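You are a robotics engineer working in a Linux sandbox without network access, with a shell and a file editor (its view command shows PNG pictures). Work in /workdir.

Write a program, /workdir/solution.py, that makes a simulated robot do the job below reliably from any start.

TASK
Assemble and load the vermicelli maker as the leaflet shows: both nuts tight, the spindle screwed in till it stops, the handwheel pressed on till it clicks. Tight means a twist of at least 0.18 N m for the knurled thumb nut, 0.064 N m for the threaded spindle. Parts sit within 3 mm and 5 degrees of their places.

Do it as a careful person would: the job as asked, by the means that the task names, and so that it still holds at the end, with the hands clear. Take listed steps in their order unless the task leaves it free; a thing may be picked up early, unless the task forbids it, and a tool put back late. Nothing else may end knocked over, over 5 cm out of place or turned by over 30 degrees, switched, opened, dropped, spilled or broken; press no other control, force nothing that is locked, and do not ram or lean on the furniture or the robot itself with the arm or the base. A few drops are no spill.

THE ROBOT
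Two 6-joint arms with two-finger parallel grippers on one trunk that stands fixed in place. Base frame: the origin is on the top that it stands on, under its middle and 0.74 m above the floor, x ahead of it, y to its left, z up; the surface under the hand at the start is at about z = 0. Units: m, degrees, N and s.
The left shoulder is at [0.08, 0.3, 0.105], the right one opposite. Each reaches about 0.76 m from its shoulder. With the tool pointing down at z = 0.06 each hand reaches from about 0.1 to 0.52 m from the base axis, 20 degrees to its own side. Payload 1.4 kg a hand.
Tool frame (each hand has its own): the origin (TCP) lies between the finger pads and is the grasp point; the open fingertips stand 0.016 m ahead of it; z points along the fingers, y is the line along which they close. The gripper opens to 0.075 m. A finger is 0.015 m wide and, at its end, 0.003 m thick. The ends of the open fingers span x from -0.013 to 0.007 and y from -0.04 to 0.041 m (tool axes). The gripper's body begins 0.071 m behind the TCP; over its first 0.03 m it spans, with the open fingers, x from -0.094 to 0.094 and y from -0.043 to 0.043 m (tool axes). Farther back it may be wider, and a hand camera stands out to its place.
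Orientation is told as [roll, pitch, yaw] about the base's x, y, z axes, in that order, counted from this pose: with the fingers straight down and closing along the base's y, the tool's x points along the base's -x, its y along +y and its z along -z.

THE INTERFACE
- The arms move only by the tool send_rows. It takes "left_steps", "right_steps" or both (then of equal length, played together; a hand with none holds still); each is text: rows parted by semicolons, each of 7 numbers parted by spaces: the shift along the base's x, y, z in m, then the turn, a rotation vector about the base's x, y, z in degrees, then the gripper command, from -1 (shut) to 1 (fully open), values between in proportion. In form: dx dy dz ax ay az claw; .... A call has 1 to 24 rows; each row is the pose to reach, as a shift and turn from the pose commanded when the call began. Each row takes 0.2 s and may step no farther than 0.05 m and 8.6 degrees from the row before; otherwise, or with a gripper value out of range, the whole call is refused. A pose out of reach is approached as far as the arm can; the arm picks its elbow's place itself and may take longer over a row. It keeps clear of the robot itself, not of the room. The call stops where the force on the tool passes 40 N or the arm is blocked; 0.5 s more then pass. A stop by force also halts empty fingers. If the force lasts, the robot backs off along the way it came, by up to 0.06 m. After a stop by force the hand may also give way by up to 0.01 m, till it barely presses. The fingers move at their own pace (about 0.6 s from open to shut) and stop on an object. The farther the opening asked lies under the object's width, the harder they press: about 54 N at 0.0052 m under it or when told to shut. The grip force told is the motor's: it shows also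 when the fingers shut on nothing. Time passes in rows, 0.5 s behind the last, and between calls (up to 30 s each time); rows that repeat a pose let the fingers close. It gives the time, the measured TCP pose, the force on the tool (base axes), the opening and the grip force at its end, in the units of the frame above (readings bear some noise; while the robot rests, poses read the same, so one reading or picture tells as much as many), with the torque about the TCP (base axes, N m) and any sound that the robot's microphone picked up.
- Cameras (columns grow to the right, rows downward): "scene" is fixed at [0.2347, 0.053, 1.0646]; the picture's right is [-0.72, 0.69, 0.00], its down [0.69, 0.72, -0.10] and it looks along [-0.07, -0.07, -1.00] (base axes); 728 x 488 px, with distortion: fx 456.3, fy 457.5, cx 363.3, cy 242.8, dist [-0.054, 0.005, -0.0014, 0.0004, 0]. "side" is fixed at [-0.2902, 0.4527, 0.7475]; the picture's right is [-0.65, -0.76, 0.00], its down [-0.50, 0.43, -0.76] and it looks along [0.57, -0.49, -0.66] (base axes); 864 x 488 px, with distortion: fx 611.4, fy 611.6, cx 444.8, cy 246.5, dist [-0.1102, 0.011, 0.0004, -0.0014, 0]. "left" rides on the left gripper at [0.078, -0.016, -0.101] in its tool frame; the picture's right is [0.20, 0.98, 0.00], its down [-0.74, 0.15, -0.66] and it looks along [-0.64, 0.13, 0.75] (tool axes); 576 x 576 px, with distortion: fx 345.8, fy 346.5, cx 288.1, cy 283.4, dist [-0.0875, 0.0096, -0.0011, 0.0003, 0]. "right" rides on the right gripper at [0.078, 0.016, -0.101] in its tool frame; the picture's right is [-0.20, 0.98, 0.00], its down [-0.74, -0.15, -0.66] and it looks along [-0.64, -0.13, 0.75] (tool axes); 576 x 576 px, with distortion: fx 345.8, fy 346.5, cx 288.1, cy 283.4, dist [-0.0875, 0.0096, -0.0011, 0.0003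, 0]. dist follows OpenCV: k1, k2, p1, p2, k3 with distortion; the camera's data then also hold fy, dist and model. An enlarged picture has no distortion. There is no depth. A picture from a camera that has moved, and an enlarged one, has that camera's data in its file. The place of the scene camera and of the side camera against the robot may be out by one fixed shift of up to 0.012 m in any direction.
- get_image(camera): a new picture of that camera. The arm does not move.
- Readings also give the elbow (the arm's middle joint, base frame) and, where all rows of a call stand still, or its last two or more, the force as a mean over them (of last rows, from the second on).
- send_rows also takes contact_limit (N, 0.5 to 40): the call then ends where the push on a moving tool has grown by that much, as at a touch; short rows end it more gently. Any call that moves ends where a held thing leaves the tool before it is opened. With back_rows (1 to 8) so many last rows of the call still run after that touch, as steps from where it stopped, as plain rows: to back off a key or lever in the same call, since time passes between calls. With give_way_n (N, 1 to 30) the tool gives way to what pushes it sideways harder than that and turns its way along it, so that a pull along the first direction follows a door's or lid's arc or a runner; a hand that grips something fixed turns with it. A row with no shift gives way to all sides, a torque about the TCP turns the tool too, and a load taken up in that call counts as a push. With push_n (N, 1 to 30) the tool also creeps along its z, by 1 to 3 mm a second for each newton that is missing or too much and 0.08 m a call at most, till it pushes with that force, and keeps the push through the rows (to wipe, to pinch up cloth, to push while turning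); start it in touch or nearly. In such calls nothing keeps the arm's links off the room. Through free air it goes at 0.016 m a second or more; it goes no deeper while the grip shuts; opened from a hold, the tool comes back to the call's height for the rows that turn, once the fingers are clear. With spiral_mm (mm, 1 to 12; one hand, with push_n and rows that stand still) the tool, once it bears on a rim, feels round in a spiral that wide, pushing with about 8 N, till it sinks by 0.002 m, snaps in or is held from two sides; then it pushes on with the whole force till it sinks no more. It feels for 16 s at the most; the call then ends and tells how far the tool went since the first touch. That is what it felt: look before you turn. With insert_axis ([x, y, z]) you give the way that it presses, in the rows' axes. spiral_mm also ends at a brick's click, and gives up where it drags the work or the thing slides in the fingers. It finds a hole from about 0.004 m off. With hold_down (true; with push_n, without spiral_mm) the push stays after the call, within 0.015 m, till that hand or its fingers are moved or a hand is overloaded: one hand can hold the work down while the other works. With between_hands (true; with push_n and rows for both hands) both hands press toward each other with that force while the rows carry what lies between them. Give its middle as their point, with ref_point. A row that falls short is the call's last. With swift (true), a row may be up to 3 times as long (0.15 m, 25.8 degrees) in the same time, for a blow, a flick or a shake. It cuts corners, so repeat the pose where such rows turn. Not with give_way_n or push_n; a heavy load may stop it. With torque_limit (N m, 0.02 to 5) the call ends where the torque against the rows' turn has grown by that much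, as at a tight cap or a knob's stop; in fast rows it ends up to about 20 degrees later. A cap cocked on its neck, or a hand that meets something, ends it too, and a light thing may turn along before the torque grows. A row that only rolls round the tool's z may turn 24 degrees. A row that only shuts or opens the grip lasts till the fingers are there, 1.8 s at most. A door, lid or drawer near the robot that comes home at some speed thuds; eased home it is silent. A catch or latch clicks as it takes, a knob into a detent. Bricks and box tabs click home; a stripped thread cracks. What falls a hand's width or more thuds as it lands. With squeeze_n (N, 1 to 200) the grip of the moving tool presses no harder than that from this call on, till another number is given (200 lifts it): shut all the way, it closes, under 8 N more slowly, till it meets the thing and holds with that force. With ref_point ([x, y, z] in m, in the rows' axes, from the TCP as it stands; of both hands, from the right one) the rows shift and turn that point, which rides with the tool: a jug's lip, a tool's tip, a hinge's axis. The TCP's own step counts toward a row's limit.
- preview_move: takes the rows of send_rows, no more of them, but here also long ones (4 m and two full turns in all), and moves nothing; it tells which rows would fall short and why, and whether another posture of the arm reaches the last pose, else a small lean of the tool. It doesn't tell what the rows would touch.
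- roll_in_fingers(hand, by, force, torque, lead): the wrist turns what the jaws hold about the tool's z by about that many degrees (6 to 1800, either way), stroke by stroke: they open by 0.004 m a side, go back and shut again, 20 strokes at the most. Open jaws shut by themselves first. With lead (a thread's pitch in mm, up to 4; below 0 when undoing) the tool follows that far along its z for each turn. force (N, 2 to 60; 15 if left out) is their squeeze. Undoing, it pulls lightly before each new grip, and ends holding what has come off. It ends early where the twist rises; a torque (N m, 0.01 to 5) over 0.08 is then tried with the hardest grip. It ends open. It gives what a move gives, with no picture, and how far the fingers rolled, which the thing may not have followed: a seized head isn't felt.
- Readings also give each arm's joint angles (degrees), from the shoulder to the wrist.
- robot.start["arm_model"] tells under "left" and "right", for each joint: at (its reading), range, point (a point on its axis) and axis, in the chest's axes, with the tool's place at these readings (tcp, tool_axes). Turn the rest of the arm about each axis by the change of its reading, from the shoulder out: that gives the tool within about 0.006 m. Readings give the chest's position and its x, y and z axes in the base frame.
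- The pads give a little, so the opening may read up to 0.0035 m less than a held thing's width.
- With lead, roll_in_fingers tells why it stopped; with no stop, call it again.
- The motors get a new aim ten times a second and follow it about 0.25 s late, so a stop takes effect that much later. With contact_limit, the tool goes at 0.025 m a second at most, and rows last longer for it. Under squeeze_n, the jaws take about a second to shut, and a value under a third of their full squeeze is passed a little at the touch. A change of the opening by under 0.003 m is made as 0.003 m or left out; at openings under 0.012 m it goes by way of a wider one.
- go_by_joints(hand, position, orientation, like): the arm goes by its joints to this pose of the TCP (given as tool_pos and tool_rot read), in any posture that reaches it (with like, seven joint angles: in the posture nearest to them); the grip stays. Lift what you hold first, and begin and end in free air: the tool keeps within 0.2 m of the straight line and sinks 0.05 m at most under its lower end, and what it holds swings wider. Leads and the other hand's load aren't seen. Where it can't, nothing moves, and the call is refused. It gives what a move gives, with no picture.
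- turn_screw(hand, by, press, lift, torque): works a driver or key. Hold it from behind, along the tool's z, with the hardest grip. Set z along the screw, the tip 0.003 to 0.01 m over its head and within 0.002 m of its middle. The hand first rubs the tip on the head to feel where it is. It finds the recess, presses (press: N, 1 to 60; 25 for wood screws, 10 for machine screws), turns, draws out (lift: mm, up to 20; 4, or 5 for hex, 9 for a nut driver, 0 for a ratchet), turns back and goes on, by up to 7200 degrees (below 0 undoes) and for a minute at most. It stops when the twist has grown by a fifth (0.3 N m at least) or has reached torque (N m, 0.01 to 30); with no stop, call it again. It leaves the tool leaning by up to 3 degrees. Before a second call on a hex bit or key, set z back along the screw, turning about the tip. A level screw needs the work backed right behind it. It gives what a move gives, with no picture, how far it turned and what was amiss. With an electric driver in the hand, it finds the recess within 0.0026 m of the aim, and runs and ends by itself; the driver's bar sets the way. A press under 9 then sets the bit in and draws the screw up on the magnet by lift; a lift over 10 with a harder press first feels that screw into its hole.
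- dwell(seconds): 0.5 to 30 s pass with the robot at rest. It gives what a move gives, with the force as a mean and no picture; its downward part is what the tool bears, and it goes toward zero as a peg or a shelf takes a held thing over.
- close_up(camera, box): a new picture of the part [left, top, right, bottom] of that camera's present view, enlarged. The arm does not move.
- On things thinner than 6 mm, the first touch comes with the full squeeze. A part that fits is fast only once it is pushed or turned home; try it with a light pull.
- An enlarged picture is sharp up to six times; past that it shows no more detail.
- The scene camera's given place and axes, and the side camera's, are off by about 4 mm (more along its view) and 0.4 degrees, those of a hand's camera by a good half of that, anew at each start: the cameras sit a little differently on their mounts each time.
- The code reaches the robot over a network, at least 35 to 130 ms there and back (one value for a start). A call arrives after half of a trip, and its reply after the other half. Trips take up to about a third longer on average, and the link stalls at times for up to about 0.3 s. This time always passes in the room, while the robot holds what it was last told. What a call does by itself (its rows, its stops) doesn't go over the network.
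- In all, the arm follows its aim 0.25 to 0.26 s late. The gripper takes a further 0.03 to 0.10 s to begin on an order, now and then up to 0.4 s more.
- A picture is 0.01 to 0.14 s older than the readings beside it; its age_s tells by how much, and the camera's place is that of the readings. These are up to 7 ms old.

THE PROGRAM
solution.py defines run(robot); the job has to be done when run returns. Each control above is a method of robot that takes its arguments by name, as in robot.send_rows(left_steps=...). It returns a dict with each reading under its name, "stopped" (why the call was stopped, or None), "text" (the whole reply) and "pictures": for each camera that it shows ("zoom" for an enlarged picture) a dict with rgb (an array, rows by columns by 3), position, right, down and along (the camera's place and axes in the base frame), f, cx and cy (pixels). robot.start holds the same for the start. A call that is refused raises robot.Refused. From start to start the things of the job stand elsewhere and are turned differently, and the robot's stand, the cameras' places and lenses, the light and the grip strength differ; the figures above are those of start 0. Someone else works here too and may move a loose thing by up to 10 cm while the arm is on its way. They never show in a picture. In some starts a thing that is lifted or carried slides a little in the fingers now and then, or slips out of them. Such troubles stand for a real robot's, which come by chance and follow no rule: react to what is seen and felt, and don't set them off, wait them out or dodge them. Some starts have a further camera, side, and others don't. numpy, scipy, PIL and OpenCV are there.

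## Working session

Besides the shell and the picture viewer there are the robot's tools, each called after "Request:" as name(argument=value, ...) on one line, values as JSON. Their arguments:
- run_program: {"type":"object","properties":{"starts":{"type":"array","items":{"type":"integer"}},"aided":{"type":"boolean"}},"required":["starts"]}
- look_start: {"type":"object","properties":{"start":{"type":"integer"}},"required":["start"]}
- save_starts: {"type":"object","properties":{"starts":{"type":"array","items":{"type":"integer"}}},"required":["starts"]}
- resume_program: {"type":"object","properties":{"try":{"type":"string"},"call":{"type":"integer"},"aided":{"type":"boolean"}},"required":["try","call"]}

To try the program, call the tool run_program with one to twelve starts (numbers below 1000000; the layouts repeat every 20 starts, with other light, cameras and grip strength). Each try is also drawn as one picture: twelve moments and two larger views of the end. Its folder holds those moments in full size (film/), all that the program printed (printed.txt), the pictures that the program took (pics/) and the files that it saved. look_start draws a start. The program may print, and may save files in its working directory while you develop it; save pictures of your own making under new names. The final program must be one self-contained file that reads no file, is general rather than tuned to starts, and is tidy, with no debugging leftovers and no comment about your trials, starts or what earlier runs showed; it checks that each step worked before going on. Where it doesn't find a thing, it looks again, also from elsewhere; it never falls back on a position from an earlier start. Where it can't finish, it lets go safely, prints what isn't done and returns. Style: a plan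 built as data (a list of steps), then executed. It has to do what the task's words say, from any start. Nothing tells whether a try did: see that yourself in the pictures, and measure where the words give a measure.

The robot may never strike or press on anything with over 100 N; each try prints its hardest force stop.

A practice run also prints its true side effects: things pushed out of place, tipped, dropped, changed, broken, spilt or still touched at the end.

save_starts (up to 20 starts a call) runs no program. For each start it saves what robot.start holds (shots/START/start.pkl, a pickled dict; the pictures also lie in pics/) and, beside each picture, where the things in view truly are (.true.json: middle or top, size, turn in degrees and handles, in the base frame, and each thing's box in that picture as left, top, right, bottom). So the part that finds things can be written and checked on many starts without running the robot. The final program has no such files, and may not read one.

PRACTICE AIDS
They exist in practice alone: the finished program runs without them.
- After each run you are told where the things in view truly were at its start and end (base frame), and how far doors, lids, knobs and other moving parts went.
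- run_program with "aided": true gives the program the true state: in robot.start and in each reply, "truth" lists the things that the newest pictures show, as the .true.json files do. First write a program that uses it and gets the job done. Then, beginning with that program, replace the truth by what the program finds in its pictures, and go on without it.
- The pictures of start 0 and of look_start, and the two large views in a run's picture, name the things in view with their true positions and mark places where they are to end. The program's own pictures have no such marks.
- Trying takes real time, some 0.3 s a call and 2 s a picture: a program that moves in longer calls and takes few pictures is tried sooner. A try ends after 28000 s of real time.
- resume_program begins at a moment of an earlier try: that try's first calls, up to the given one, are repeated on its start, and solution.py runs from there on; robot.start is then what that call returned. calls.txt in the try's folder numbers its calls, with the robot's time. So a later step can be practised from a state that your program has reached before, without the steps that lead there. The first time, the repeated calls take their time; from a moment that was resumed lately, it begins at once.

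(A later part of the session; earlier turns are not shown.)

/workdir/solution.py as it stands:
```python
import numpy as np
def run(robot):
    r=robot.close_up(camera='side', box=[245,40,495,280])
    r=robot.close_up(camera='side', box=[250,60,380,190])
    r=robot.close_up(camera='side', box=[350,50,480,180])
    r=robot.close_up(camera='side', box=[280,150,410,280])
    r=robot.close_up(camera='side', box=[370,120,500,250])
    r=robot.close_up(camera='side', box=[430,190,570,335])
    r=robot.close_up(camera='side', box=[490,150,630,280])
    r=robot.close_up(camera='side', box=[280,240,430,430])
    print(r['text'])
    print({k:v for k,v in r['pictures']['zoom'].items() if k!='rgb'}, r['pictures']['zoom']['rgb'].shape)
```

```bash
cd /workdir; cat > work/kin.py <<'EOF'
import numpy as np, pickle
from scipy.spatial.transform import Rotation as Rot
from scipy.optimize import least_squares
R0=np.diag([-1.,1,-1])
def rpy2R(r): return Rot.from_euler('xyz',r,degrees=True).as_matrix()@R0
class Arm:
    def __init__(s,start,hand):
        m=start['arm_model'][hand]; s.at=np.array(m['at']); s.rng=np.array(m['range'])
        c=np.array(start['chest position'])
        s.pt=np.array(m['point'])+c; s.ax=np.array(m['axis']); s.tcp=np.array(m['tcp'])+c; s.R=np.array(m['tool_axes']).T
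    def fk(s,q):
        R=np.eye(3); t=np.zeros(3)
        for i in range(7):
            if i==2: continue
            a=s.ax[i]/np.linalg.norm(s.ax[i])
            Ri=Rot.from_rotvec(a*np.radians(q[i]-s.at[i])).as_matrix()
            t=t+R@(s.pt[i]-Ri@s.pt[i]); R=R@Ri
        return R@s.tcp+t, R@s.R
    def ik(s,p,R,q0=None):
        idx=[0,1,3,4,5,6]
        q0=s.at.copy() if q0 is None else np.array(q0,float)
        def f(x):
            q=q0.copy(); q[idx]=x; pp,RR=s.fk(q)
            return np.r_[(pp-p)*10,Rot.from_matrix(RR@R.T).as_rotvec()]
        r=least_squares(f,q0[idx]); q=q0.copy(); q[idx]=r.x
        return q,np.linalg.norm(r.fun)
if __name__=='__main__':
    np.set_printoptions(precision=1,suppress=True,linewidth=150)
    d=pickle.load(open('shots/0/start.pkl','rb'))
    A=Arm(d,'right')
    for x,y in [(.21,-.105),(.31,-.105),(.26,-.005),(.31,.045),(.31,.1)]:
        for z in [.06,.12,.16,.18,.2,.23,.26]:
            yaw=np.degrees(np.arctan2(y+.3,x-.06))
            out=[]
            for dy in (0,90,-90):
                q,e=A.ik(np.array([x,y,z]),rpy2R([0,0,yaw+dy])); out.append(f'{q[[0,1,3,4,5,6]]} {e:.2f}')
            print(x,y,z,*out)
EOF
python3 work/kin.py
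python3 - <<'EOF'
import pickle
for s in range(20):
    d=pickle.load(open(f'/workdir/shots/{s}/start.pkl','rb'))
    print(s,d['left_tool_pos'],d['left_tool_rot'],d['right_tool_pos'],d['right_tool_rot'],d['chest position'],[(k,p['rgb'].shape[:2],p['f']) for k,p in d['pictures'].items()], d['arm_model']['left']['point'][0])
EOF
```

```text
0.21 -0.105 0.06 [ 52.4   5.9 113.4  60.7  90.   -0. ] 0.00 [ 62.5  -2.8 122.3  60.5  90.  -79.9] 0.00 [ 42.2  -2.8 122.3  60.5  90.   79.8] 0.00
0.21 -0.105 0.12 [ 52.4   3.9 101.7  74.4  90.   -0. ] 0.00 [ 62.5  -4.9 110.4  74.5  90.  -79.9] 0.00 [ 42.2  -4.8 110.4  74.5  90.   79.8] 0.00
0.21 -0.105 0.16 [52.4  4.3 92.2 83.5 90.  -0. ] 0.00 [ 62.5  -4.4 100.9  83.5  90.  -79.9] 0.00 [ 42.2  -4.4 100.9  83.5  90.   79.8] 0.00
0.21 -0.105 0.18 [52.4  5.  86.8 88.2 90.  -0. ] 0.00 [ 62.5  -3.7  95.6  88.1  90.  -79.9] 0.00 [42.2 -3.7 95.6 88.1 90.  79.8] 0.00
0.21 -0.105 0.2 [52.4  6.2 80.8 93.  90.  -0. ] 0.00 [ 62.5  -2.6  89.9  92.7  90.  -79.9] 0.00 [42.2 -2.6 89.9 92.7 90.  79.8] 0.00
0.21 -0.105 0.23 [ 52.4   8.8  70.6 100.7  90.   -0. ] 0.00 [ 62.5  -0.3  80.4  99.9  90.  -79.9] 0.00 [42.2 -0.3 80.4 99.9 90.  79.8] 0.00
0.21 -0.105 0.26 [ 52.4  12.8  57.8 109.4  90.   -0. ] 0.00 [ 62.5   3.2  69.1 107.7  90.  -79.9] 0.00 [ 42.2   3.2  69.1 107.7  90.   79.8] 0.00
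0.31 -0.105 0.06 [37.9 20.9 94.6 64.5 90.  -0. ] 0.00 [ 45.8  12.2 106.   61.8  90.  -82.1] 0.00 [ 30.   12.2 106.   61.8  90.   82. ] 0.00
0.31 -0.105 0.12 [37.9 19.7 82.6 77.8 90.  -0. ] 0.00 [ 45.8  10.4  94.3  75.2  90.  -82.1] 0.00 [30.  10.5 94.3 75.2 90.  82. ] 0.00
0.31 -0.105 0.16 [37.9 20.7 72.  87.3 90.  -0. ] 0.00 [ 45.8  11.   84.5  84.5  90.  -82.1] 0.00 [30.  11.  84.5 84.5 90.  82. ] 0.00
0.31 -0.105 0.18 [37.9 22.  65.6 92.5 90.  -0. ] 0.00 [ 45.8  11.9  78.9  89.3  90.  -82.1] 0.00 [30.  11.9 78.8 89.3 90.  82. ] 0.00
0.31 -0.105 0.2 [37.9 23.9 58.  98.1 90.  -0. ] 0.00 [ 45.8  13.2  72.5  94.3  90.  -82.1] 0.00 [30.  13.2 72.5 94.3 90.  82. ] 0.00
0.31 -0.105 0.23 [ 37.9  28.8  42.9 108.3  90.   -0. ] 0.00 [ 45.8  16.2  61.2 102.5  90.  -82.1] 0.00 [ 30.   16.3  61.2 102.5  90.   82. ] 0.00
0.31 -0.105 0.26 [ 37.9  40.1  13.8 124.5  90.   -0. ] 0.04 [ 45.8  21.5  45.8 112.6  90.  -82.1] 0.00 [ 30.   21.6  45.8 112.6  90.   82. ] 0.00
0.26 -0.005 0.06 [55.8 29.6 82.  68.4 90.  -0. ] 0.00 [ 62.9  20.4  95.3  64.3  90.  -83. ] 0.00 [48.8 20.5 95.2 64.3 90.  82.9] 0.00
0.26 -0.005 0.12 [55.8 29.3 68.7 81.9 90.  -0. ] 0.00 [ 62.9  19.2  83.2  77.6  90.  -83. ] 0.00 [48.8 19.2 83.2 77.6 90.  82.9] 0.00
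0.26 -0.005 0.16 [55.8 31.5 56.1 92.4 90.  -0. ] 0.00 [ 62.9  20.2  72.7  87.1  90.  -83. ] 0.00 [48.8 20.2 72.7 87.1 90.  82.9] 0.00
0.26 -0.005 0.18 [55.8 33.9 47.5 98.6 90.  -0. ] 0.00 [ 62.9  21.4  66.3  92.2  90.  -83. ] 0.00 [48.8 21.5 66.3 92.2 90.  82.9] 0.00
0.26 -0.005 0.2 [ 55.8  38.   35.5 106.5  90.   -0. ] 0.00 [ 62.9  23.3  58.9  97.8  90.  -83. ] 0.00 [48.8 23.3 58.9 97.8 90.  82.9] 0.00
0.26 -0.005 0.23 [ 55.8  45.   13.8 118.2  90.   -0. ] 0.06 [ 62.9  28.   44.1 107.9  90.  -83. ] 0.00 [ 48.8  28.1  44.  107.9  90.   82.9] 0.00
0.26 -0.005 0.26 [ 55.8  40.7  13.8 116.7  90.   -0. ] 0.18 [ 63.   40.2  13.8 124.9  90.2 -83.1] 0.02 [ 48.7  40.2  13.8 124.9  89.8  83. ] 0.02
0.31 0.045 0.06 [54.  48.8 50.1 81.1 90.  -0. ] 0.00 [ 59.9  36.4  71.3  72.3  90.  -84.1] 0.00 [48.1 36.4 71.3 72.3 90.  84.1] 0.00
0.31 0.045 0.12 [ 54.   60.4  13.8 105.6  90.   -0. ] 0.01 [ 59.9  37.3  56.1  86.6  90.  -84.1] 0.00 [48.1 37.3 56.1 86.6 90.  84.1] 0.00
0.31 0.045 0.16 [ 54.   55.1  13.8 105.8  90.   -0. ] 0.11 [ 59.9  41.8  39.   99.2  90.  -84.1] 0.00 [48.1 41.8 39.  99.2 90.  84.1] 0.00
0.31 0.045 0.18 [ 54.   52.5  13.8 105.6  90.   -0. ] 0.16 [ 59.9  49.8  18.9 111.3  90.  -84.1] 0.00 [ 48.1  50.   18.6 111.4  90.   84.1] 0.00
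0.31 0.045 0.2 [ 54.   49.9  13.8 105.2  90.   -0. ] 0.22 [ 60.1  49.8  13.8 113.7  90.4 -84.5] 0.06 [ 48.   49.8  13.8 113.7  89.6  84.4] 0.06
0.31 0.045 0.23 [ 54.   46.1  13.8 104.2  90.   -0. ] 0.31 [ 60.4  46.1  13.8 112.9  91.2 -85.1] 0.15 [ 47.7  46.1  13.8 112.9  88.8  85. ] 0.15
0.31 0.045 0.26 [ 54.   42.4  13.8 102.8  90.   -0. ] 0.41 [ 60.7  42.5  13.8 111.6  92.  -85.8] 0.24 [ 47.3  42.5  13.8 111.6  88.   85.7] 0.24
0.31 0.1 0.06 [58.  67.6 13.8 94.9 90.  -0. ] 0.07 [ 63.3  50.2  47.7  82.2  90.  -84.7] 0.00 [52.6 50.2 47.6 82.2 90.  84.6] 0.00
0.31 0.1 0.12 [58.  60.4 13.8 96.4 90.  -0. ] 0.18 [ 63.3  60.4  13.8 104.9  90.1 -84.8] 0.02 [ 52.6  60.4  13.8 104.9  89.9  84.8] 0.02
0.31 0.1 0.16 [58.  55.5 13.8 96.5 90.  -0. ] 0.27 [ 63.5  55.6  13.8 105.1  90.6 -85.5] 0.11 [ 52.4  55.6  13.8 105.1  89.4  85.5] 0.11
0.31 0.1 0.18 [58.  53.2 13.8 96.3 90.  -0. ] 0.32 [ 63.7  53.3  13.8 105.   90.9 -85.9] 0.16 [ 52.3  53.3  13.8 105.   89.   85.8] 0.16
0.31 0.1 0.2 [58.  50.8 13.8 95.9 90.  -0. ] 0.38 [ 63.8  51.   13.8 104.7  91.3 -86.3] 0.21 [ 52.2  51.   13.8 104.7  88.7  86.3] 0.21
0.31 0.1 0.23 [58.  47.4 13.8 94.9 90.  -0. ] 0.46 [ 64.   47.6  13.8 103.9  91.9 -87. ] 0.29 [ 51.9  47.6  13.8 103.8  88.   86.9] 0.29
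0.31 0.1 0.26 [58.  44.1 13.8 93.6 90.  -0. ] 0.55 [ 64.3  44.4  13.8 102.7  92.7 -87.8] 0.38 [ 51.7  44.4  13.8 102.6  87.3  87.7] 0.38
0 [0.3978, 0.2946, 0.114] [-0.6, 0.8, -0.1] [0.3978, -0.2952, 0.1193] [0.4, 1.6, 0.0] [-0.0001, 0.0002, 0.105] [('scene', (488, 728), 456.3), ('right', (576, 576), 345.8), ('left', (576, 576), 345.8), ('side', (488, 864), 611.4)] [0.06, 0.3, -0.0409]
1 [0.3956, 0.295, 0.1125] [-0.6, 1.3, 0.1] [0.3963, -0.2949, 0.1188] [0.5, 2.0, -0.1] [-0.0, -0.0002, 0.105] [('scene', (488, 728), 614.9), ('right', (576, 576), 345.8), ('left', (576, 576), 345.8), ('side', (488, 864), 612.0)] [0.06, 0.3, -0.0409]
2 [0.3962, 0.2951, 0.1132] [-0.4, 1.2, 0.2] [0.3964, -0.295, 0.1189] [0.6, 1.9, -0.1] [-0.0001, -0.0, 0.1051] [('scene', (488, 728), 567.1), ('right', (576, 576), 345.8), ('left', (576, 576), 345.8), ('side', (488, 864), 612.0)] [0.06, 0.3, -0.0409]
3 [0.3964, 0.2947, 0.1126] [-0.5, 1.0, 0.1] [0.3975, -0.2957, 0.119] [0.4, 1.7, -0.1] [0.0001, -0.0, 0.1051] [('scene', (488, 728), 481.2), ('right', (576, 576), 345.8), ('left', (576, 576), 345.8), ('side', (488, 864), 447.9)] [0.06, 0.3, -0.0409]
4 [0.3973, 0.2952, 0.108] [-0.5, 0.7, 0.1] [0.3993, -0.2955, 0.1188] [0.5, 1.2, -0.2] [0.0, -0.0002, 0.1049] [('scene', (488, 728), 560.5), ('right', (576, 576), 345.8), ('left', (576, 576), 345.8), ('side', (488, 864), 612.0)] [0.06, 0.3, -0.0409]
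5 [0.3979, 0.2948, 0.1128] [-0.5, 0.7, 0.1] [0.3977, -0.2954, 0.1192] [0.5, 1.7, 0.0] [-0.0, -0.0001, 0.1051] [('scene', (488, 728), 442.2), ('right', (576, 576), 345.8), ('left', (576, 576), 345.8), ('side', (488, 864), 612.0)] [0.06, 0.3, -0.0409]
6 [0.3966, 0.2946, 0.1125] [-0.6, 1.1, 0.1] [0.3969, -0.2953, 0.1194] [0.5, 1.9, 0.0] [-0.0001, -0.0, 0.1048] [('scene', (488, 728), 529.7), ('right', (576, 576), 345.8), ('left', (576, 576), 345.8), ('side', (488, 864), 612.0)] [0.06, 0.3, -0.0409]
7 [0.3976, 0.2951, 0.1095] [-0.5, 0.8, 0.1] [0.3984, -0.2956, 0.1193] [0.4, 1.5, -0.2] [-0.0001, 0.0001, 0.1052] [('scene', (488, 728), 532.1), ('right', (576, 576), 345.8), ('left', (576, 576), 345.8), ('side', (488, 864), 612.0)] [0.06, 0.3, -0.0409]
8 [0.2416, 0.4924, 0.1022] [-0.2, 0.5, 0.0] [0.397, -0.2963, 0.1261] [0.5, 1.6, 1.0] [0.0001, -0.0001, 0.105] [('scene', (488, 728), 414.2), ('right', (576, 576), 345.8), ('left', (576, 576), 345.8), ('side', (488, 864), 488.5)] [0.06, 0.3, -0.0409]
9 [0.3959, 0.2951, 0.1123] [-0.4, 1.2, 0.0] [0.3982, -0.296, 0.1189] [0.4, 1.5, -0.1] [-0.0, -0.0002, 0.1051] [('scene', (488, 728), 614.9), ('right', (576, 576), 345.8), ('left', (576, 576), 345.8), ('side', (488, 864), 612.0)] [0.06, 0.3, -0.0409]
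10 [0.3962, 0.2948, 0.1143] [-0.5, 1.1, 0.1] [0.3949, -0.2959, 0.1211] [0.3, 2.2, -0.3] [0.0001, 0.0002, 0.1049] [('scene', (488, 728), 614.9), ('right', (576, 576), 345.8), ('left', (576, 576), 345.8), ('side', (488, 864), 612.0)] [0.06, 0.3, -0.0409]
11 [0.3978, 0.2955, 0.1176] [-0.5, 0.8, 0.2] [0.3975, -0.2955, 0.1191] [0.4, 1.7, -0.1] [0.0002, 0.0, 0.105] [('scene', (488, 728), 436.7), ('right', (576, 576), 345.8), ('left', (576, 576), 345.8), ('side', (488, 864), 612.0)] [0.06, 0.3, -0.0409]
12 [0.3973, 0.295, 0.1199] [-0.5, 1.0, 0.1] [0.3968, -0.2953, 0.1258] [0.4, 1.5, -0.1] [0.0001, 0.0001, 0.1051] [('scene', (488, 728), 433.6), ('right', (576, 576), 345.8), ('left', (576, 576), 345.8), ('side', (488, 864), 612.0)] [0.06, 0.3, -0.0409]
13 [0.3963, 0.2956, 0.1123] [-0.4, 1.1, 0.1] [0.3968, -0.2951, 0.1191] [0.5, 1.9, -0.2] [-0.0001, -0.0, 0.1048] [('scene', (488, 728), 614.9), ('right', (576, 576), 345.8), ('left', (576, 576), 345.8), ('side', (488, 864), 558.5)] [0.06, 0.3, -0.0409]
14 [0.3957, 0.2958, 0.1132] [-0.4, 1.1, 0.3] [0.3968, -0.2957, 0.1191] [0.3, 2.0, -0.1] [-0.0, -0.0, 0.1051] [('scene', (488, 728), 615.0), ('right', (576, 576), 345.8), ('left', (576, 576), 345.8), ('side', (488, 864), 492.5)] [0.06, 0.3, -0.0409]
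15 [0.3946, 0.2955, 0.1143] [-0.4, 1.5, 0.2] [0.3958, -0.2953, 0.1208] [0.3, 2.0, -0.6] [0.0001, -0.0002, 0.1049] [('scene', (488, 728), 541.9), ('right', (576, 576), 345.8), ('left', (576, 576), 345.8), ('side', (488, 864), 612.0)] [0.06, 0.3, -0.0409]
16 [0.3952, 0.2957, 0.1129] [-0.3, 1.3, 0.2] [0.3975, -0.2948, 0.1191] [0.5, 1.7, 0.1] [-0.0002, 0.0001, 0.1051] [('scene', (488, 728), 614.9), ('right', (576, 576), 345.8), ('left', (576, 576), 345.8), ('side', (488, 864), 612.0)] [0.06, 0.3, -0.0409]
17 [0.3964, 0.2955, 0.1129] [-0.4, 1.0, 0.1] [0.3971, -0.2951, 0.1192] [0.4, 1.8, -0.3] [0.0, 0.0, 0.105] [('scene', (488, 728), 522.3), ('right', (576, 576), 345.8), ('left', (576, 576), 345.8), ('side', (488, 864), 612.0)] [0.06, 0.3, -0.0409]
18 [0.3981, 0.2955, 0.1134] [-0.4, 0.6, 0.2] [0.3979, -0.2952, 0.1199] [0.4, 1.5, -0.1] [-0.0, -0.0, 0.1049] [('scene', (488, 728), 603.1), ('right', (576, 576), 345.8), ('left', (576, 576), 345.8), ('side', (488, 864), 612.0)] [0.06, 0.3, -0.0409]
19 [0.3982, 0.2954, 0.1109] [-0.4, 0.7, 0.1] [0.3971, -0.2958, 0.119] [0.3, 1.9, -0.3] [-0.0001, 0.0001, 0.1049] [('scene', (488, 728), 583.3), ('right', (576, 576), 345.8), ('left', (576, 576), 345.8), ('side', (488, 864), 567.9)] [0.06, 0.3, -0.0409]
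```

```bash
cd /workdir; cat > work/probe_lib.py <<'EOF'
import numpy as np, pickle, os, time
from scipy.spatial.transform import Rotation as Rot
np.set_printoptions(precision=4,suppress=True,linewidth=170)
R0=np.diag([-1.,1,-1])
def rpy2R(r): return Rot.from_euler('xyz',r,degrees=True).as_matrix()@R0
def R2rpy(R): return Rot.from_matrix(R@R0).as_euler('xyz',degrees=True)
def rv(v): return Rot.from_rotvec(np.radians(v)).as_matrix()
def tov(R): return np.degrees(Rot.from_matrix(R).as_rotvec())
def pose(yaw,lean=0): return rv([0,0,yaw])@rv([0,-lean,0])@R0
LOG=[]
class H:
    def __init__(s,robot,hand,cmd=None):
        s.r=robot; s.h=hand; s.last=robot.start; s.claw=1.
        s.cp=np.array(s.last[hand+'_tool_pos']); s.cR=rpy2R(s.last[hand+'_tool_rot'])
    @property
    def p(s): return np.array(s.last[s.h+'_tool_pos'])
    @property
    def R(s): return rpy2R(s.last[s.h+'_tool_rot'])
    def rows(s,rows,**k):
        t=';'.join(' '.join(f'{v:.5f}' for v in r) for r in rows)
        s.last=s.r.send_rows(**{s.h+'_steps':t},**k); LOG.append({k:v for k,v in s.last.items() if k!='pictures'}); return s.last
    def go(s,p,R=None,claw=None,step=.03,hold=1,**k):
        R=s.cR if R is None else R
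        if claw is not None: s.claw=claw
        d=np.array(p)-s.cp; w=tov(R@s.cR.T)
        n=max(1,int(np.ceil(max(np.linalg.norm(d)/step,np.linalg.norm(w)/8))))
        assert n+hold<=24
        rows=[[*(d*i/n),*(w*i/n),s.claw] for i in list(range(1,n+1))+[n]*hold]
        r=s.rows(rows,**k); s.cp=np.array(p,float); s.cR=R
        print(s.h,'cmd',s.cp,R2rpy(R).round(1),'err',((s.p-s.cp)*1e3).round(1),tov(s.R@R.T).round(1),'F',r[s.h+'_ft_force'],'q',r[s.h+'_joint angles'],r['stopped'])
        return r
EOF
cat work/probe_lib.py - > solution.py <<'EOF'
def run(robot):
    print(os.getcwd(), [a for a in dir(robot) if not a.startswith('_')])
    print(robot.start.get('truth'))
    R=H(robot,'right'); L=H(robot,'left')
    t=time.time()
    r=R.go(R.cp+[0,0,.03]); print(r['text']); print(r.keys(), r['pictures'].keys(), time.time()-t)
    r=R.go(R.cp); 
    r=R.go(R.cp+[0,0,.001]);r=R.go(R.cp+[0,0,.001]);r=R.go(R.cp+[0,0,.001]);r=R.go(R.cp+[0,0,.001])
    for i in range(6): R.go(R.cp+[0,0,-.001])
    for i in range(6): R.go(R.cp+[0.001,0,0])
    for i in range(6): R.go(R.cp+[-0.001,0,0])
    for i in range(6): R.go(R.cp+[0,0.001,0])
    for i in range(6): R.go(R.cp+[0,-0.001,0])
    print(robot.preview_move(right_steps='0 0 0.1 0 0 0 1')['text'])
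    R.go([.30,-.30,.2],pose(0,20))
    t=time.time()
    r=robot.get_image(camera='right'); print(r['text'], r.keys(), time.time()-t)
    R.go([.26,-.36,.17],pose(-20,20))
    r=robot.get_image(camera='right')
    R.go([.22,-.15,.22],pose(45,20))
    r=robot.get_image(camera='right')
    r=robot.get_image(camera='scene')
    r=robot.get_image(camera='side')
    print(r.get('truth'))
    pickle.dump(LOG,open('log.pkl','wb'))
EOF
```

```text
(no output)
```

Request:
run_program(starts=[0], aided=true)

```text
start 0: the program ran to its end; ended at 44 s after 45 calls; force stops 0; side effects: none; picture: runs/003_start0/film.png
truly, at the start (base frame, m): brass noodle die middle [0.139, 0.166, 0.016], turned 49.0 degrees; press barrel middle [0.401, 0.183, 0.042], turned 113.0 degrees; roll of rice dough middle [0.308, 0.203, 0.037], turned 88.0 degrees; press piston middle [0.385, 0.047, 0.02], turned 135.0 degrees; press crossbar middle [0.373, -0.268, 0.022], turned 59.0 degrees; knurled thumb nut middle [0.176, -0.351, 0.016], turned -153.0 degrees; knurled thumb nut middle [0.379, -0.375, 0.016], turned 40.0 degrees; threaded spindle middle [0.27, -0.4, 0.055], turned -90.0 degrees; press handwheel middle [0.26, -0.267, 0.021], turned -90.0 degrees; pink napkin middle [0.333, 0.348, 0.019], its own corners [[0.314, 0.292, 0.001], [0.227, 0.324, 0.017], [0.283, 0.393, 0.001], [0.459, 0.298, 0.006]], 26% lying open; spindle board middle [0.275, -0.325, 0.019], turned -90.0 degrees; vermicelli maker leaflet middle [0.538, -0.105, 0.133], turned -90.0 degrees; barrel board middle [0.275, 0.115, 0.004], turned -90.0 degrees; vermicelli maker stand middle [0.21, -0.105, 0.082], turned -90.0 degrees; yellow t-shirt middle [0.341, -0.567, 0.032], its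 own corners (two of the hem, then the upper outer ends) [[0.239, -0.594, 0.002], [0.328, -0.609, 0.001], [0.414, -0.639, 0.003], [0.303, -0.474, 0.001]], the middle of its top edge [0.437, -0.533, 0.009], 23% lying open
truly, at the end (base frame, m): brass noodle die middle [0.139, 0.166, 0.016], turned 49.0 degrees; press barrel middle [0.401, 0.183, 0.042], turned 113.0 degrees; roll of rice dough middle [0.308, 0.203, 0.037], turned 88.0 degrees; press piston middle [0.385, 0.047, 0.02], turned 135.0 degrees; press crossbar middle [0.373, -0.268, 0.022], turned 59.0 degrees; knurled thumb nut middle [0.176, -0.351, 0.016], turned -153.0 degrees; knurled thumb nut middle [0.379, -0.375, 0.016], turned 40.0 degrees; threaded spindle middle [0.27, -0.4, 0.055], turned -90.0 degrees; press handwheel middle [0.26, -0.267, 0.021], turned -90.0 degrees; pink napkin middle [0.333, 0.348, 0.019], its own corners [[0.314, 0.292, 0.001], [0.227, 0.324, 0.017], [0.283, 0.393, 0.001], [0.459, 0.298, 0.006]], 26% lying open; vermicelli maker stand middle [0.21, -0.105, 0.082], turned -90.0 degrees; barrel board middle [0.275, 0.115, 0.004], turned -90.0 degrees; spindle board middle [0.275, -0.325, 0.019], turned -90.0 degrees; vermicelli maker leaflet middle [0.538, -0.105, 0.133], turned -90.0 degrees
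-20. -20.] err [ 0.4  1.5 -3.5] [0.1 0.3 0.6] F [1.8, -0.1, 0.4] q [-16.0, -21.4, 0.0, 112.1, 69.6, 91.1, 3.1] None
right cmd [ 0.22 -0.15  0.22] [ -0. -20.  45.] err [-0.8 -0.9 -5.4] [ 0.1 -0.4 -0.9] F [-0.4, -2.2, -0.8] q [43.2, -17.0, 0.0, 98.0, 78.5, 89.9, -0.9] None
[{'name': 'brass noodle die', 'centre': [0.139, 0.166, 0.016], 'size': [0.057, 0.057, 0.018], 'yaw': 49.0, 'tilt': 15, 'foot_top_z': [-0.003, 0.035]}, {'name': 'press barrel', 'centre': [0.401, 0.183, 0.042], 'size': [0.05, 0.05, 0.068], 'yaw': 113.0, 'tilt': 0, 'foot_top_z': [0.008, 0.076]}, {'name': 'roll of rice dough', 'centre': [0.308, 0.203, 0.037], 'size': [0.042, 0.042, 0.058], 'yaw': 88.0, 'tilt': 0, 'foot_top_z': [0.008, 0.066]}, {'name': 'press piston', 'centre': [0.385, 0.047, 0.02], 'size': [0.043, 0.043, 0.023], 'yaw': 135.0, 'tilt': 0, 'foot_top_z': [0.008, 0.031]}, {'name': 'press crossbar', 'centre': [0.373, -0.268, 0.022], 'size': [0.15, 0.028, 0.016], 'yaw': 59.0, 'tilt': 6, 'foot_top_z': [0.007, 0.037]}, {'name': 'knurled thumb nut', 'centre': [0.176, -0.351, 0.016], 'size': [0.028, 0.028, 0.016], 'yaw': -153.0, 'tilt': 0, 'foot_top_z': [0.008, 0.024]}, {'name': 'knurled thumb nut', 'centre': [0.379, -0.375, 0.016], 'size': [0.028, 0.028, 0.016], 'yaw': 40.0, 'tilt': 0, 'foot_top_z': [0.008, 0.024]}, {'name': 'threaded spindle', 'centre': [0.27, -0.4, 0.055], 'size': [0.026, 0.026, 0.094], 'yaw': -90.0, 'tilt': 0, 'foot_top_z': [0.008, 0.102]}, {'name': 'press handwheel', 'centre': [0.26, -0.267, 0.021], 'size': [0.084, 0.084, 0.026], 'yaw': -90.0, 'tilt': 0, 'foot_top_z': [0.008, 0.034]}, {'name': 'pink napkin', 'centre': [0.333, 0.348, 0.019], 'corners': [[0.291, 0.406, 0.001], [0.24, 0.302, 0.01], [0.459, 0.298, 0.006], [0.452, 0.376, 0.009]], 'top_z': 0.062, 'own_corners': [[0.314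, 0.292, 0.001], [0.227, 0.324, 0.017], [0.283, 0.393, 0.001], [0.459, 0.298, 0.006]], 'lies_open': 0.26}, {'name': 'vermicelli maker stand', 'centre': [0.21, -0.105, 0.082], 'size': [0.17, 0.12, 0.163], 'yaw': -90.0, 'tilt': 0, 'foot_top_z': [0.0, 0.163]}, {'name': 'barrel board', 'centre': [0.275, 0.115, 0.004], 'size': [0.225, 0.26, 0.008], 'yaw': -90.0, 'tilt': 0, 'foot_top_z': [0.0, 0.008]}, {'name': 'spindle board', 'centre': [0.275, -0.325, 0.019], 'size': [0.225, 0.26, 0.038], 'yaw': -90.0, 'tilt': 0, 'foot_top_z': [0.0, 0.038]}, {'name': 'vermicelli maker leaflet', 'centre': [0.538, -0.105, 0.133], 'size': [0.42, 0.193, 0.265], 'yaw': -90.0, 'tilt': 0, 'foot_top_z': [0.0, 0.265]}]
```

```bash
cd /workdir; ls runs/003_start0 runs/003_start0/pics; cut -c1-260 runs/003_start0/printed.txt | head -80; cat runs/003_start0/calls.txt | head -20
```

```text
runs/003_start0:
calls.txt
film
film.png
log.pkl
pics
printed.txt
solution.py

runs/003_start0/pics:
000_left.json
000_left.png
000_right.json
000_right.png
000_scene.json
000_scene.png
000_side.json
000_side.png
046_right.json
046_right.png
048_right.json
048_right.png
051_right.json
051_right.png
052_scene.json
052_scene.png
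053_side.json
053_side.png
/workdir/runs/003_start0 ['Refused', 'start']
[{'name': 'brass noodle die', 'centre': [0.139, 0.166, 0.016], 'size': [0.057, 0.057, 0.018], 'yaw': 49.0, 'tilt': 15, 'foot_top_z': [-0.003, 0.035]}, {'name': 'press barrel', 'centre': [0.401, 0.183, 0.042], 'size': [0.05, 0.05, 0.068], 'yaw': 113.0, 'tilt': 
right cmd [ 0.3978 -0.2952  0.1493] [0.4 1.6 0. ] err [ 1.5  1.1 -2. ] [ 0.  -1.3  0.1] F [1.4, 0.4, 0.0] q [0.7, 26.3, 0.0, 67.1, 87.0, 89.6, 0.6] None
clock: 0.8
left_tool_pos: [0.3978, 0.2943, 0.114]
left_tool_rot: [-0.6, 0.8, -0.1]
left_ft_force: [-0.7, -0.3, 0.1]
left_moment: [-0.03, 0.0, 0.01]
left_finger_gap: 0.075
left_grasp_force: 0.1
left_joint angles: [0.6, 25.4, 0.0, 76.1, 79.3, 89.4, 0.5]
left_elbow: [0.193, 0.2989, 0.343]
right_tool_pos: [0.3993, -0.2941, 0.1473]
right_tool_rot: [0.4, 0.3, 0.1]
right_ft_force: [1.4, 0.4, 0.0]
right_moment: [-0.02, -0.03, 0.01]
right_finger_gap: 0.075
right_grasp_force: 0.2
right_joint angles: [0.7, 26.3, 0.0, 67.1, 87.0, 89.6, 0.6]
right_elbow: [0.1969, -0.298, 0.3422]
right hand out of reach, approached as far as the arm can: row 1 (row 1: joint 4 at its end (1 is at the shoulder); short by 0.004 m and 0.0 degrees)
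right joints allow a turn about the tool's z of: [120.0, -120.0]
chest position: [-0.0001, 0.0002, 0.105]
chest axes: [[1.0, 0.0, 0.0], [0.0, 1.0, 0.0], [0.0, 0.0, 1.0]]
dict_keys(['stopped', 'text', 'clock', 'left_tool_pos', 'left_tool_rot', 'left_ft_force', 'left_moment', 'left_finger_gap', 'left_grasp_force', 'left_joint angles', 'left_elbow', 'right_tool_pos', 'right_tool_rot', 'right_ft_force', 'right_moment', 'right_fing
right cmd [ 0.3978 -0.2952  0.1493] [0.4 1.6 0. ] err [ 1.8  0.4 -1.9] [ 0.  -1.3 -0. ] F [-0.3, -0.3, -0.4] q [0.6, 26.3, 0.0, 67.1, 87.0, 89.6, 0.6] None
right cmd [ 0.3978 -0.2952  0.1503] [0.4 1.6 0. ] err [ 1.8  0.4 -2.9] [ 0.  -1.3 -0. ] F [-0.9, 0.3, -0.3] q [0.6, 26.3, 0.0, 67.1, 87.0, 89.6, 0.6] None
right cmd [ 0.3978 -0.2952  0.1513] [0.4 1.6 0. ] err [ 1.7  0.6 -3.9] [-0.  -1.2  0. ] F [-1.5, 0.8, 0.0] q [0.6, 26.3, 0.0, 67.0, 87.0, 89.6, 0.6] None
right cmd [ 0.3978 -0.2952  0.1523] [0.4 1.6 0. ] err [ 1.7  0.6 -4.9] [-0.  -1.2  0. ] F [-2.0, 0.6, -0.4] q [0.6, 26.3, 0.0, 67.0, 87.0, 89.6, 0.6] None
right cmd [ 0.3978 -0.2952  0.1533] [0.4 1.6 0. ] err [ 1.6  0.9 -5.7] [ 0.  -1.3  0.1] F [-0.7, 0.1, 0.0] q [0.7, 26.3, 0.0, 67.0, 87.0, 89.6, 0.6] None
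right cmd [ 0.3978 -0.2952  0.1523] [0.4 1.6 0. ] err [ 1.7  0.7 -4.8] [ 0.  -1.3  0.1] F [-0.1, -0.5, 0.4] q [0.7, 26.3, 0.0, 67.0, 87.0, 89.6, 0.6] None
right cmd [ 0.3978 -0.2952  0.1513] [0.4 1.6 0. ] err [ 1.8  0.7 -3.9] [ 0.  -1.3  0.1] F [0.2, -0.1, 1.6] q [0.7, 26.3, 0.0, 67.0, 87.0, 89.6, 0.6] None
right cmd [ 0.3978 -0.2952  0.1503] [0.4 1.6 0. ] err [ 1.8  0.7 -2.9] [ 0.  -1.3  0.1] F [0.4, 0.3, 0.7] q [0.7, 26.3, 0.0, 67.0, 87.0, 89.6, 0.6] None
right cmd [ 0.3978 -0.2952  0.1493] [0.4 1.6 0. ] err [ 1.7  0.1 -2.3] [-0.  -1.2  0. ] F [1.1, 0.0, 1.0] q [0.6, 26.3, 0.0, 67.1, 86.9, 89.6, 0.6] None
right cmd [ 0.3978 -0.2952  0.1483] [0.4 1.6 0. ] err [ 1.7  0.1 -1.3] [-0.  -1.2  0. ] F [0.7, 0.7, 0.5] q [0.6, 26.3, 0.0, 67.2, 86.9, 89.6, 0.6] None
right cmd [ 0.3978 -0.2952  0.1473] [0.4 1.6 0. ] err [ 0.4  0.2 -1.7] [-0.  -0.9  0. ] F [-0.3, 0.6, 0.2] q [0.6, 26.3, 0.0, 67.5, 86.9, 89.6, 0.6] None
right cmd [ 0.3988 -0.2952  0.1473] [0.4 1.6 0. ] err [-0.6  0.4 -1.7] [-0.  -0.9  0. ] F [-1.5, 1.0, -1.1] q [0.6, 26.3, 0.0, 67.5, 86.9, 89.6, 0.6] None
right cmd [ 0.3998 -0.2952  0.1473] [0.4 1.6 0. ] err [-0.4  0.4 -2.6] [-0.  -0.8  0. ] F [-3.1, -0.3, -0.5] q [0.6, 26.6, 0.0, 67.3, 86.9, 89.6, 0.6] None
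right cmd [ 0.4008 -0.2952  0.1473] [0.4 1.6 0. ] err [ 0.1  0.2 -2.3] [-0. -1.  0.] F [-3.2, 0.0, -1.4] q [0.6, 26.8, 0.0, 66.8, 87.0, 89.6, 0.6] None
right cmd [ 0.4018 -0.2952  0.1473] [0.4 1.6 0. ] err [ 0.   0.6 -3.1] [-0. -1.  0.] F [-4.2, -0.1, -1.4] q [0.6, 27.1, 0.0, 66.7, 86.9, 89.6, 0.6] None
right cmd [ 0.4028 -0.2952  0.1473] [0.4 1.6 0. ] err [-1.   0.6 -3.1] [-0. -1.  0.] F [-3.3, 0.4, -1.4] q [0.6, 27.1, 0.0, 66.6, 86.9, 89.6, 0.6] None
right cmd [ 0.4038 -0.2952  0.1473] [0.4 1.6 0. ] err [ 0.7  0.5 -2.8] [-0.  -1.2  0. ] F [-1.9, -0.6, -1.8] q [0.6, 27.5, 0.0, 66.0, 86.9, 89.6, 0.6] None
right cmd [ 0.4028 -0.2952  0.1473] [0.4 1.6 0. ] err [ 1.8  0.6 -2.6] [ 0.  -1.3 -0. ] F [-0.2, 0.8, -0.8] q [0.6, 27.5, 0.0, 65.9, 86.9, 89.6, 0.6] None
right cmd [ 0.4018 -0.2952  0.1473] [0.4 1.6 0. ] err [ 2.8  0.6 -2.7] [ 0.  -1.3 -0. ] F [-0.5, 0.3, 0.5] q [0.6, 27.5, 0.0, 65.9, 86.9, 89.6, 0.6] None
right cmd [ 0.4008 -0.2952  0.1473] [0.4 1.6 0. ] err [ 3.4  0.5 -3.1] [-0.  -1.1  0. ] F [0.7, 0.2, 1.0] q [0.6, 27.5, 0.0, 66.1, 86.9, 89.6, 0.6] None
right cmd [ 0.3998 -0.2952  0.1473] [0.4 1.6 0. ] err [ 3.4  0.2 -4.3] [-0.  -0.8  0. ] F [1.2, 0.0, 0.8] q [0.6, 27.5, 0.0, 66.4, 87.0, 89.6, 0.6] None
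right cmd [ 0.3988 -0.2952  0.1473] [0.4 1.6 0. ] err [ 4.3  0.2 -4.3] [-0.  -0.8  0. ] F [2.5, 0.1, 0.8] q [0.6, 27.5, 0.0, 66.4, 87.0, 89.6, 0.6] None
right cmd [ 0.3978 -0.2952  0.1473] [0.4 1.6 0. ] err [ 3.1  0.2 -5.9] [-0.  -0.3  0. ] F [2.1, 0.8, 1.5] q [0.6, 27.5, 0.0, 66.9, 87.0, 89.6, 0.6] None
right cmd [ 0.3978 -0.2942  0.1473] [0.4 1.6 0. ] err [ 2.7 -0.4 -6.2] [ 0.  -0.2  0.1] F [3.2, -1.0, 1.3] q [0.7, 27.4, 0.0, 67.0, 87.0, 89.6, 0.6] None
right cmd [ 0.3978 -0.2932  0.1473] [0.4 1.6 0. ] err [ 2.8 -0.6 -6.2] [ 0.  -0.2  0.1] F [3.1, 0.2, 1.1] q [0.8, 27.4, 0.0, 67.0, 87.0, 89.6, 0.6] None
right cmd [ 0.3978 -0.2922  0.1473] [0.4 1.6 0. ] err [ 2.8 -1.3 -6.2] [ 0.  -0.2  0.1] F [3.3, 0.8, 1.2] q [0.8, 27.4, 0.0, 67.0, 87.0, 89.6, 0.6] None
right cmd [ 0.3978 -0.2912  0.1473] [0.4 1.6 0. ] err [ 1.7 -2.1 -6.9] [-0.   0.1  0.1] F [3.7, 0.2, 1.2] q [0.8, 27.3, 0.0, 67.3, 87.0, 89.6, 0.7] None
right cmd [ 0.3978 -0.2902  0.1473] [0.4 1.6 0. ] err [ 1.6 -3.1 -6.9] [-0.   0.1  0.1] F [2.7, 0.1, 1.5] q [0.8, 27.3, 0.0, 67.4, 87.0, 89.6, 0.7] None
right cmd [ 0.3978 -0.2892  0.1473] [0.4 1.6 0. ] err [ 1.3 -2.4 -7.4] [-0.   0.1  0.1] F [2.5, -0.4, 0.7] q [1.0, 27.3, 0.0, 67.5, 87.0, 89.6, 1.0] None
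right cmd [ 0.3978 -0.2902  0.1473] [0.4 1.6 0. ] err [ 1.1 -1.5 -7.3] [-0.   0.2  0.1] F [1.6, -0.8, 0.3] q [1.0, 27.3, 0.0, 67.5, 87.0, 89.6, 1.0] None
right cmd [ 0.3978 -0.2912  0.1473] [0.4 1.6 0. ] err [ 1.1 -0.5 -7.3] [-0.   0.2  0.1] F [1.7, -0.5, 0.5] q [1.0, 27.3, 0.0, 67.5, 87.0, 89.6, 1.0] None
right cmd [ 0.3978 -0.2922  0.1473] [0.4 1.6 0. ] err [ 1.1 -0.3 -7.2] [0.  0.2 0. ] F [1.7, -0.6, 0.1] q [1.0, 27.3, 0.0, 67.5, 87.0, 89.6, 1.0] None
right cmd [ 0.3978 -0.2932  0.1473] [0.4 1.6 0. ] err [ 1.2  0.5 -7.2] [-0.   0.1  0. ] F [2.3, 0.5, 0.5] q [0.9, 27.3, 0.0, 67.5, 86.9, 89.6, 0.9] None
right cmd [ 0.3978 -0.2942  0.1473] [0.4 1.6 0. ] err [ 0.6  0.7 -7.4] [ 0.   0.2 -0.1] F [1.9, 0.6, 0.4] q [0.8, 27.2, 0.0, 67.6, 86.9, 89.6, 0.9] None
right cmd [ 0.3978 -0.2952  0.1473] [0.4 1.6 0. ] err [ 0.4  1.3 -7.5] [ 0.   0.3 -0.2] F [3.1, 0.3, -0.2] q [0.7, 27.2, 0.0, 67.7, 86.9, 89.6, 0.9] None
right hand would fall short: row 1 (row 1: joint 4 at its end (1 is at the shoulder); short by 0.097 m and 0.0 degrees; no clear posture reaches the last pose from here; it does with the tool turned by [21.0, -21.0, -1.0] degrees about the base axes)
right cmd [ 0.3 -0.3  0.2] [  0. -20.   0.] err [ 0.3  3.  -1.7] [0.1 0.1 0. ] F [1.1, 1.0, 1.6] q [0.7, -13.1, 0.0, 99.1, 74.2, 90.1, 0.6] None
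taken dict_keys(['stopped', 'text', 'taken', 'truth', 'pictures']) 1.1111366748809814
right cmd [ 0.26 -0.36  0.17] [  0. -20. -20.] err [ 0.4  1.5 -3.5] [0.1 0.3 0.6] F [1.8, -0.1, 0.4] q [-16.0, -21.4, 0.0, 112.1, 69.6, 91.1, 3.1] None
right cmd [ 0.22 -0.15  0.22] [ -0. -20.  45.] err [-0.8 -0.9 -5.4] [ 0.1 -0.4 -0.9] F [-0.4, -2.2, -0.8] q [43.2, -17.0, 0.0, 98.0, 78.5, 89.9, -0.9] None
[{'name': 'brass noodle die', 'centre': [0.139, 0.166, 0.016], 'size': [0.057, 0.057, 0.018], 'yaw': 49.0, 'tilt': 15, 'foot_top_z': [-0.003, 0.035]}, {'name': 'press barrel', 'centre': [0.401, 0.183, 0.042], 'size': [0.05, 0.05, 0.068], 'yaw': 113.0, 'tilt': 
1 0.8 s send_rows
2 1.9 s send_rows
3 3.0 s send_rows
4 4.0 s send_rows
5 5.1 s send_rows
6 6.1 s send_rows
7 7.1 s send_rows
8 8.2 s send_rows
9 9.2 s send_rows
10 10.2 s send_rows
11 11.3 s send_rows
12 12.3 s send_rows
13 13.3 s send_rows
14 14.4 s send_rows
15 15.4 s send_rows
16 16.5 s send_rows
17 17.5 s send_rows
18 18.5 s send_rows
19 19.6 s send_rows
20 20.6 s send_rows
```

View /workdir/runs/003_start0/film.png

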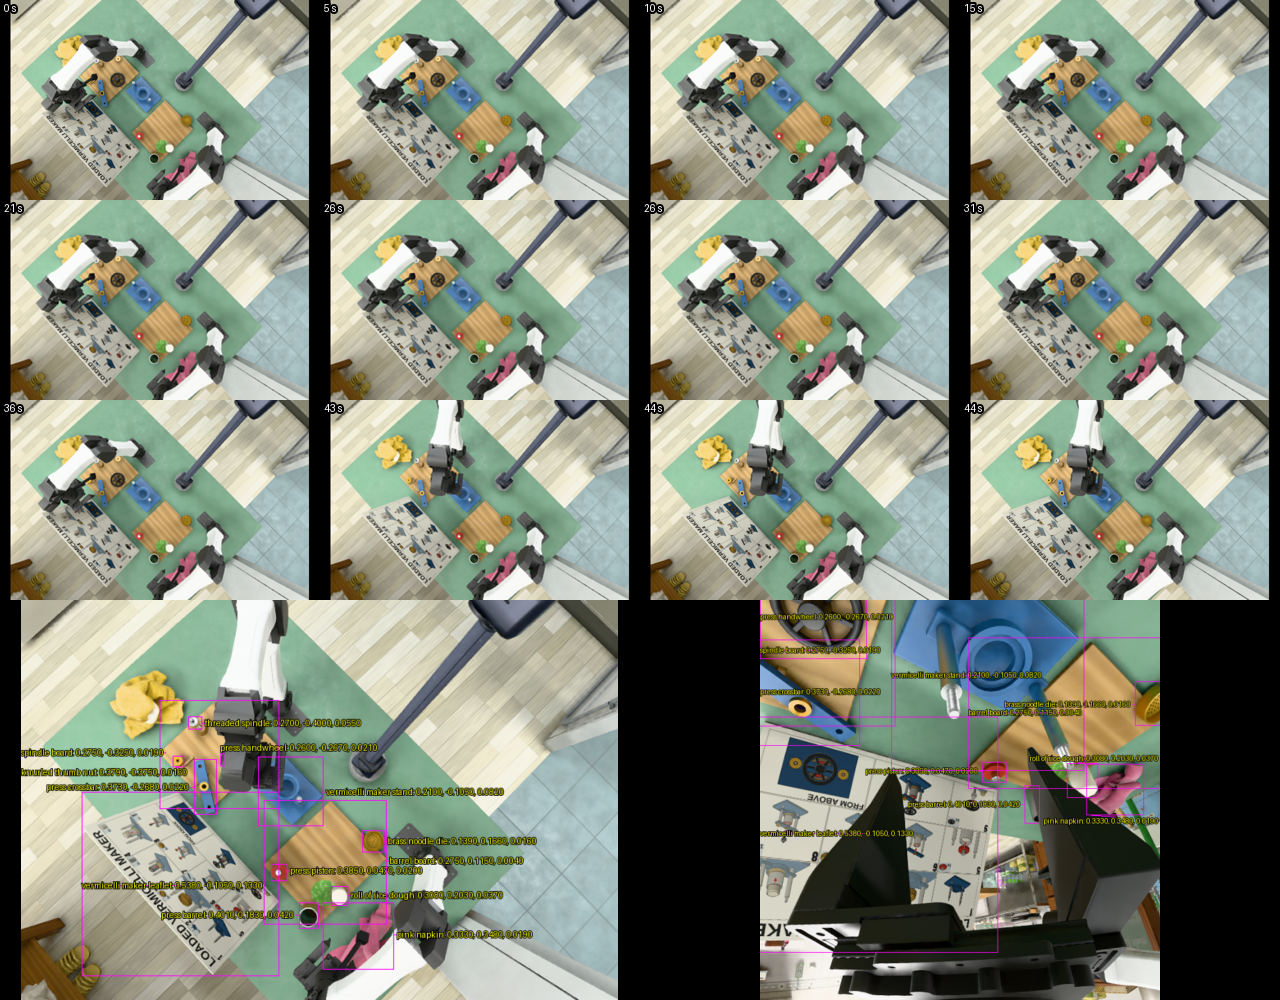

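```bash
cd /workdir; cat >> work/probe_lib.py <<'EOF'
def proj(c,P):
    P=np.atleast_2d(P)-np.array(c['position'])
    x=P@np.array(c['right']); y=P@np.array(c['down']); z=P@np.array(c['along'])
    x=x/z; y=y/z
    if 'dist' in c:
        k1,k2,p1,p2,_=c['dist']; r2=x*x+y*y; g=1+k1*r2+k2*r2*r2
        x,y=x*g+2*p1*x*y+p2*(r2+2*x*x), y*g+p1*(r2+2*y*y)+2*p2*x*y
    return np.c_[c['cx']+c['f']*x,c['cy']+c.get('fy',c['f'])*y]
SH=[]
def shot(robot,cam,tag,P=None,size=None,hand=None):
    if P is None:
        r=robot.get_image(camera=cam); p=r['pictures'][cam]; shot.c[cam]=p
    else:
        c=shot.c[cam]; uv=proj(c,P)[0]; d=np.linalg.norm(np.array(P)-c['position'])
        h=max(size/d*c['f']/2,c['rgb'].shape[0]/12); H_,W_=c['rgb'].shape[:2]
        u=np.clip(uv[0],h,W_-h); v=np.clip(uv[1],h,H_-h)
        r=robot.close_up(camera=cam,box=[int(u-h),int(v-h),int(u+h),int(v+h)]); p=r['pictures']['zoom']
    SH.append(dict(tag=tag,cam=cam,pic=p,truth=r.get('truth'),read={k:v for k,v in hand.last.items() if k not in('pictures','truth')} if hand else None))
    return p
shot.c={}
EOF
cat work/probe_lib.py - > solution.py <<'EOF'
def run(robot):
    T={}
    for t in robot.start['truth']: T.setdefault(t['name'],np.array(t['centre']))
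    R=H(robot,'right'); L=H(robot,'left')
    S=T['vermicelli maker stand'].copy(); S[2]=0
    R.go([.38,-.3,.2],pose(0,25)); L.go([.38,.3,.2],pose(0,25))
    R.go([.25,-.5,.24],pose(-45,30)); L.go([.25,.5,.24],pose(45,30))
    shot(robot,'side','all'); shot(robot,'scene','all')
    for n in ['brass noodle die','press barrel','roll of rice dough','press piston','press crossbar','knurled thumb nut','threaded spindle','press handwheel']:
        for c in ('side','scene'): shot(robot,c,n,T[n],.16 if 'cross' in n else .1)
    for c in ('side','scene'):
        shot(robot,c,'stand',S+[0,0,.07],.24)
        shot(robot,c,'seat',S+[0,0,.04],.1)
        shot(robot,c,'stud',S+[0,0,.15],.1)
    sp=T['threaded spindle']
    R.go([.25,-.4,.2],pose(0,30))
    for yaw,lean,z in [(0,10,.125),(30,35,.13),(-40,35,.13)]:
        R.go([sp[0],sp[1],z+.02],pose(yaw,lean)); R.go([sp[0],sp[1],z])
        shot(robot,'right','sp',hand=R); shot(robot,'right','spz',sp+[0,0,.02],.07,hand=R)
    R.go([.3,-.35,.2],pose(10,20))
    w=T['press handwheel']
    R.go(w+[0.02,0,.05],pose(20,0)); shot(robot,'right','wheel',hand=R); shot(robot,'right','wheelz',w,.11,hand=R)
    R.go([.3,-.25,.21],pose(10,20))
    for yaw,lean,p in [(0,10,[0.03,-.0,.19]),(60,20,[0,0,.2]),(20,30,[0,0,.2])]:
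        R.go(S+p,pose(yaw,lean)); shot(robot,'right','st',hand=R); shot(robot,'right','seatz',S+[0,0,.04],.12,hand=R)
        shot(robot,'right','studz',S+[0,-.055,.15],.05,hand=R)
    shot(robot,'side','hand',R.p+[0,0,.06],.25,hand=R)
    shot(robot,'scene','hand',R.p+[0,0,.06],.25,hand=R)
    pickle.dump(SH,open('shots.pkl','wb'))
EOF
```

```text
(no output)
```

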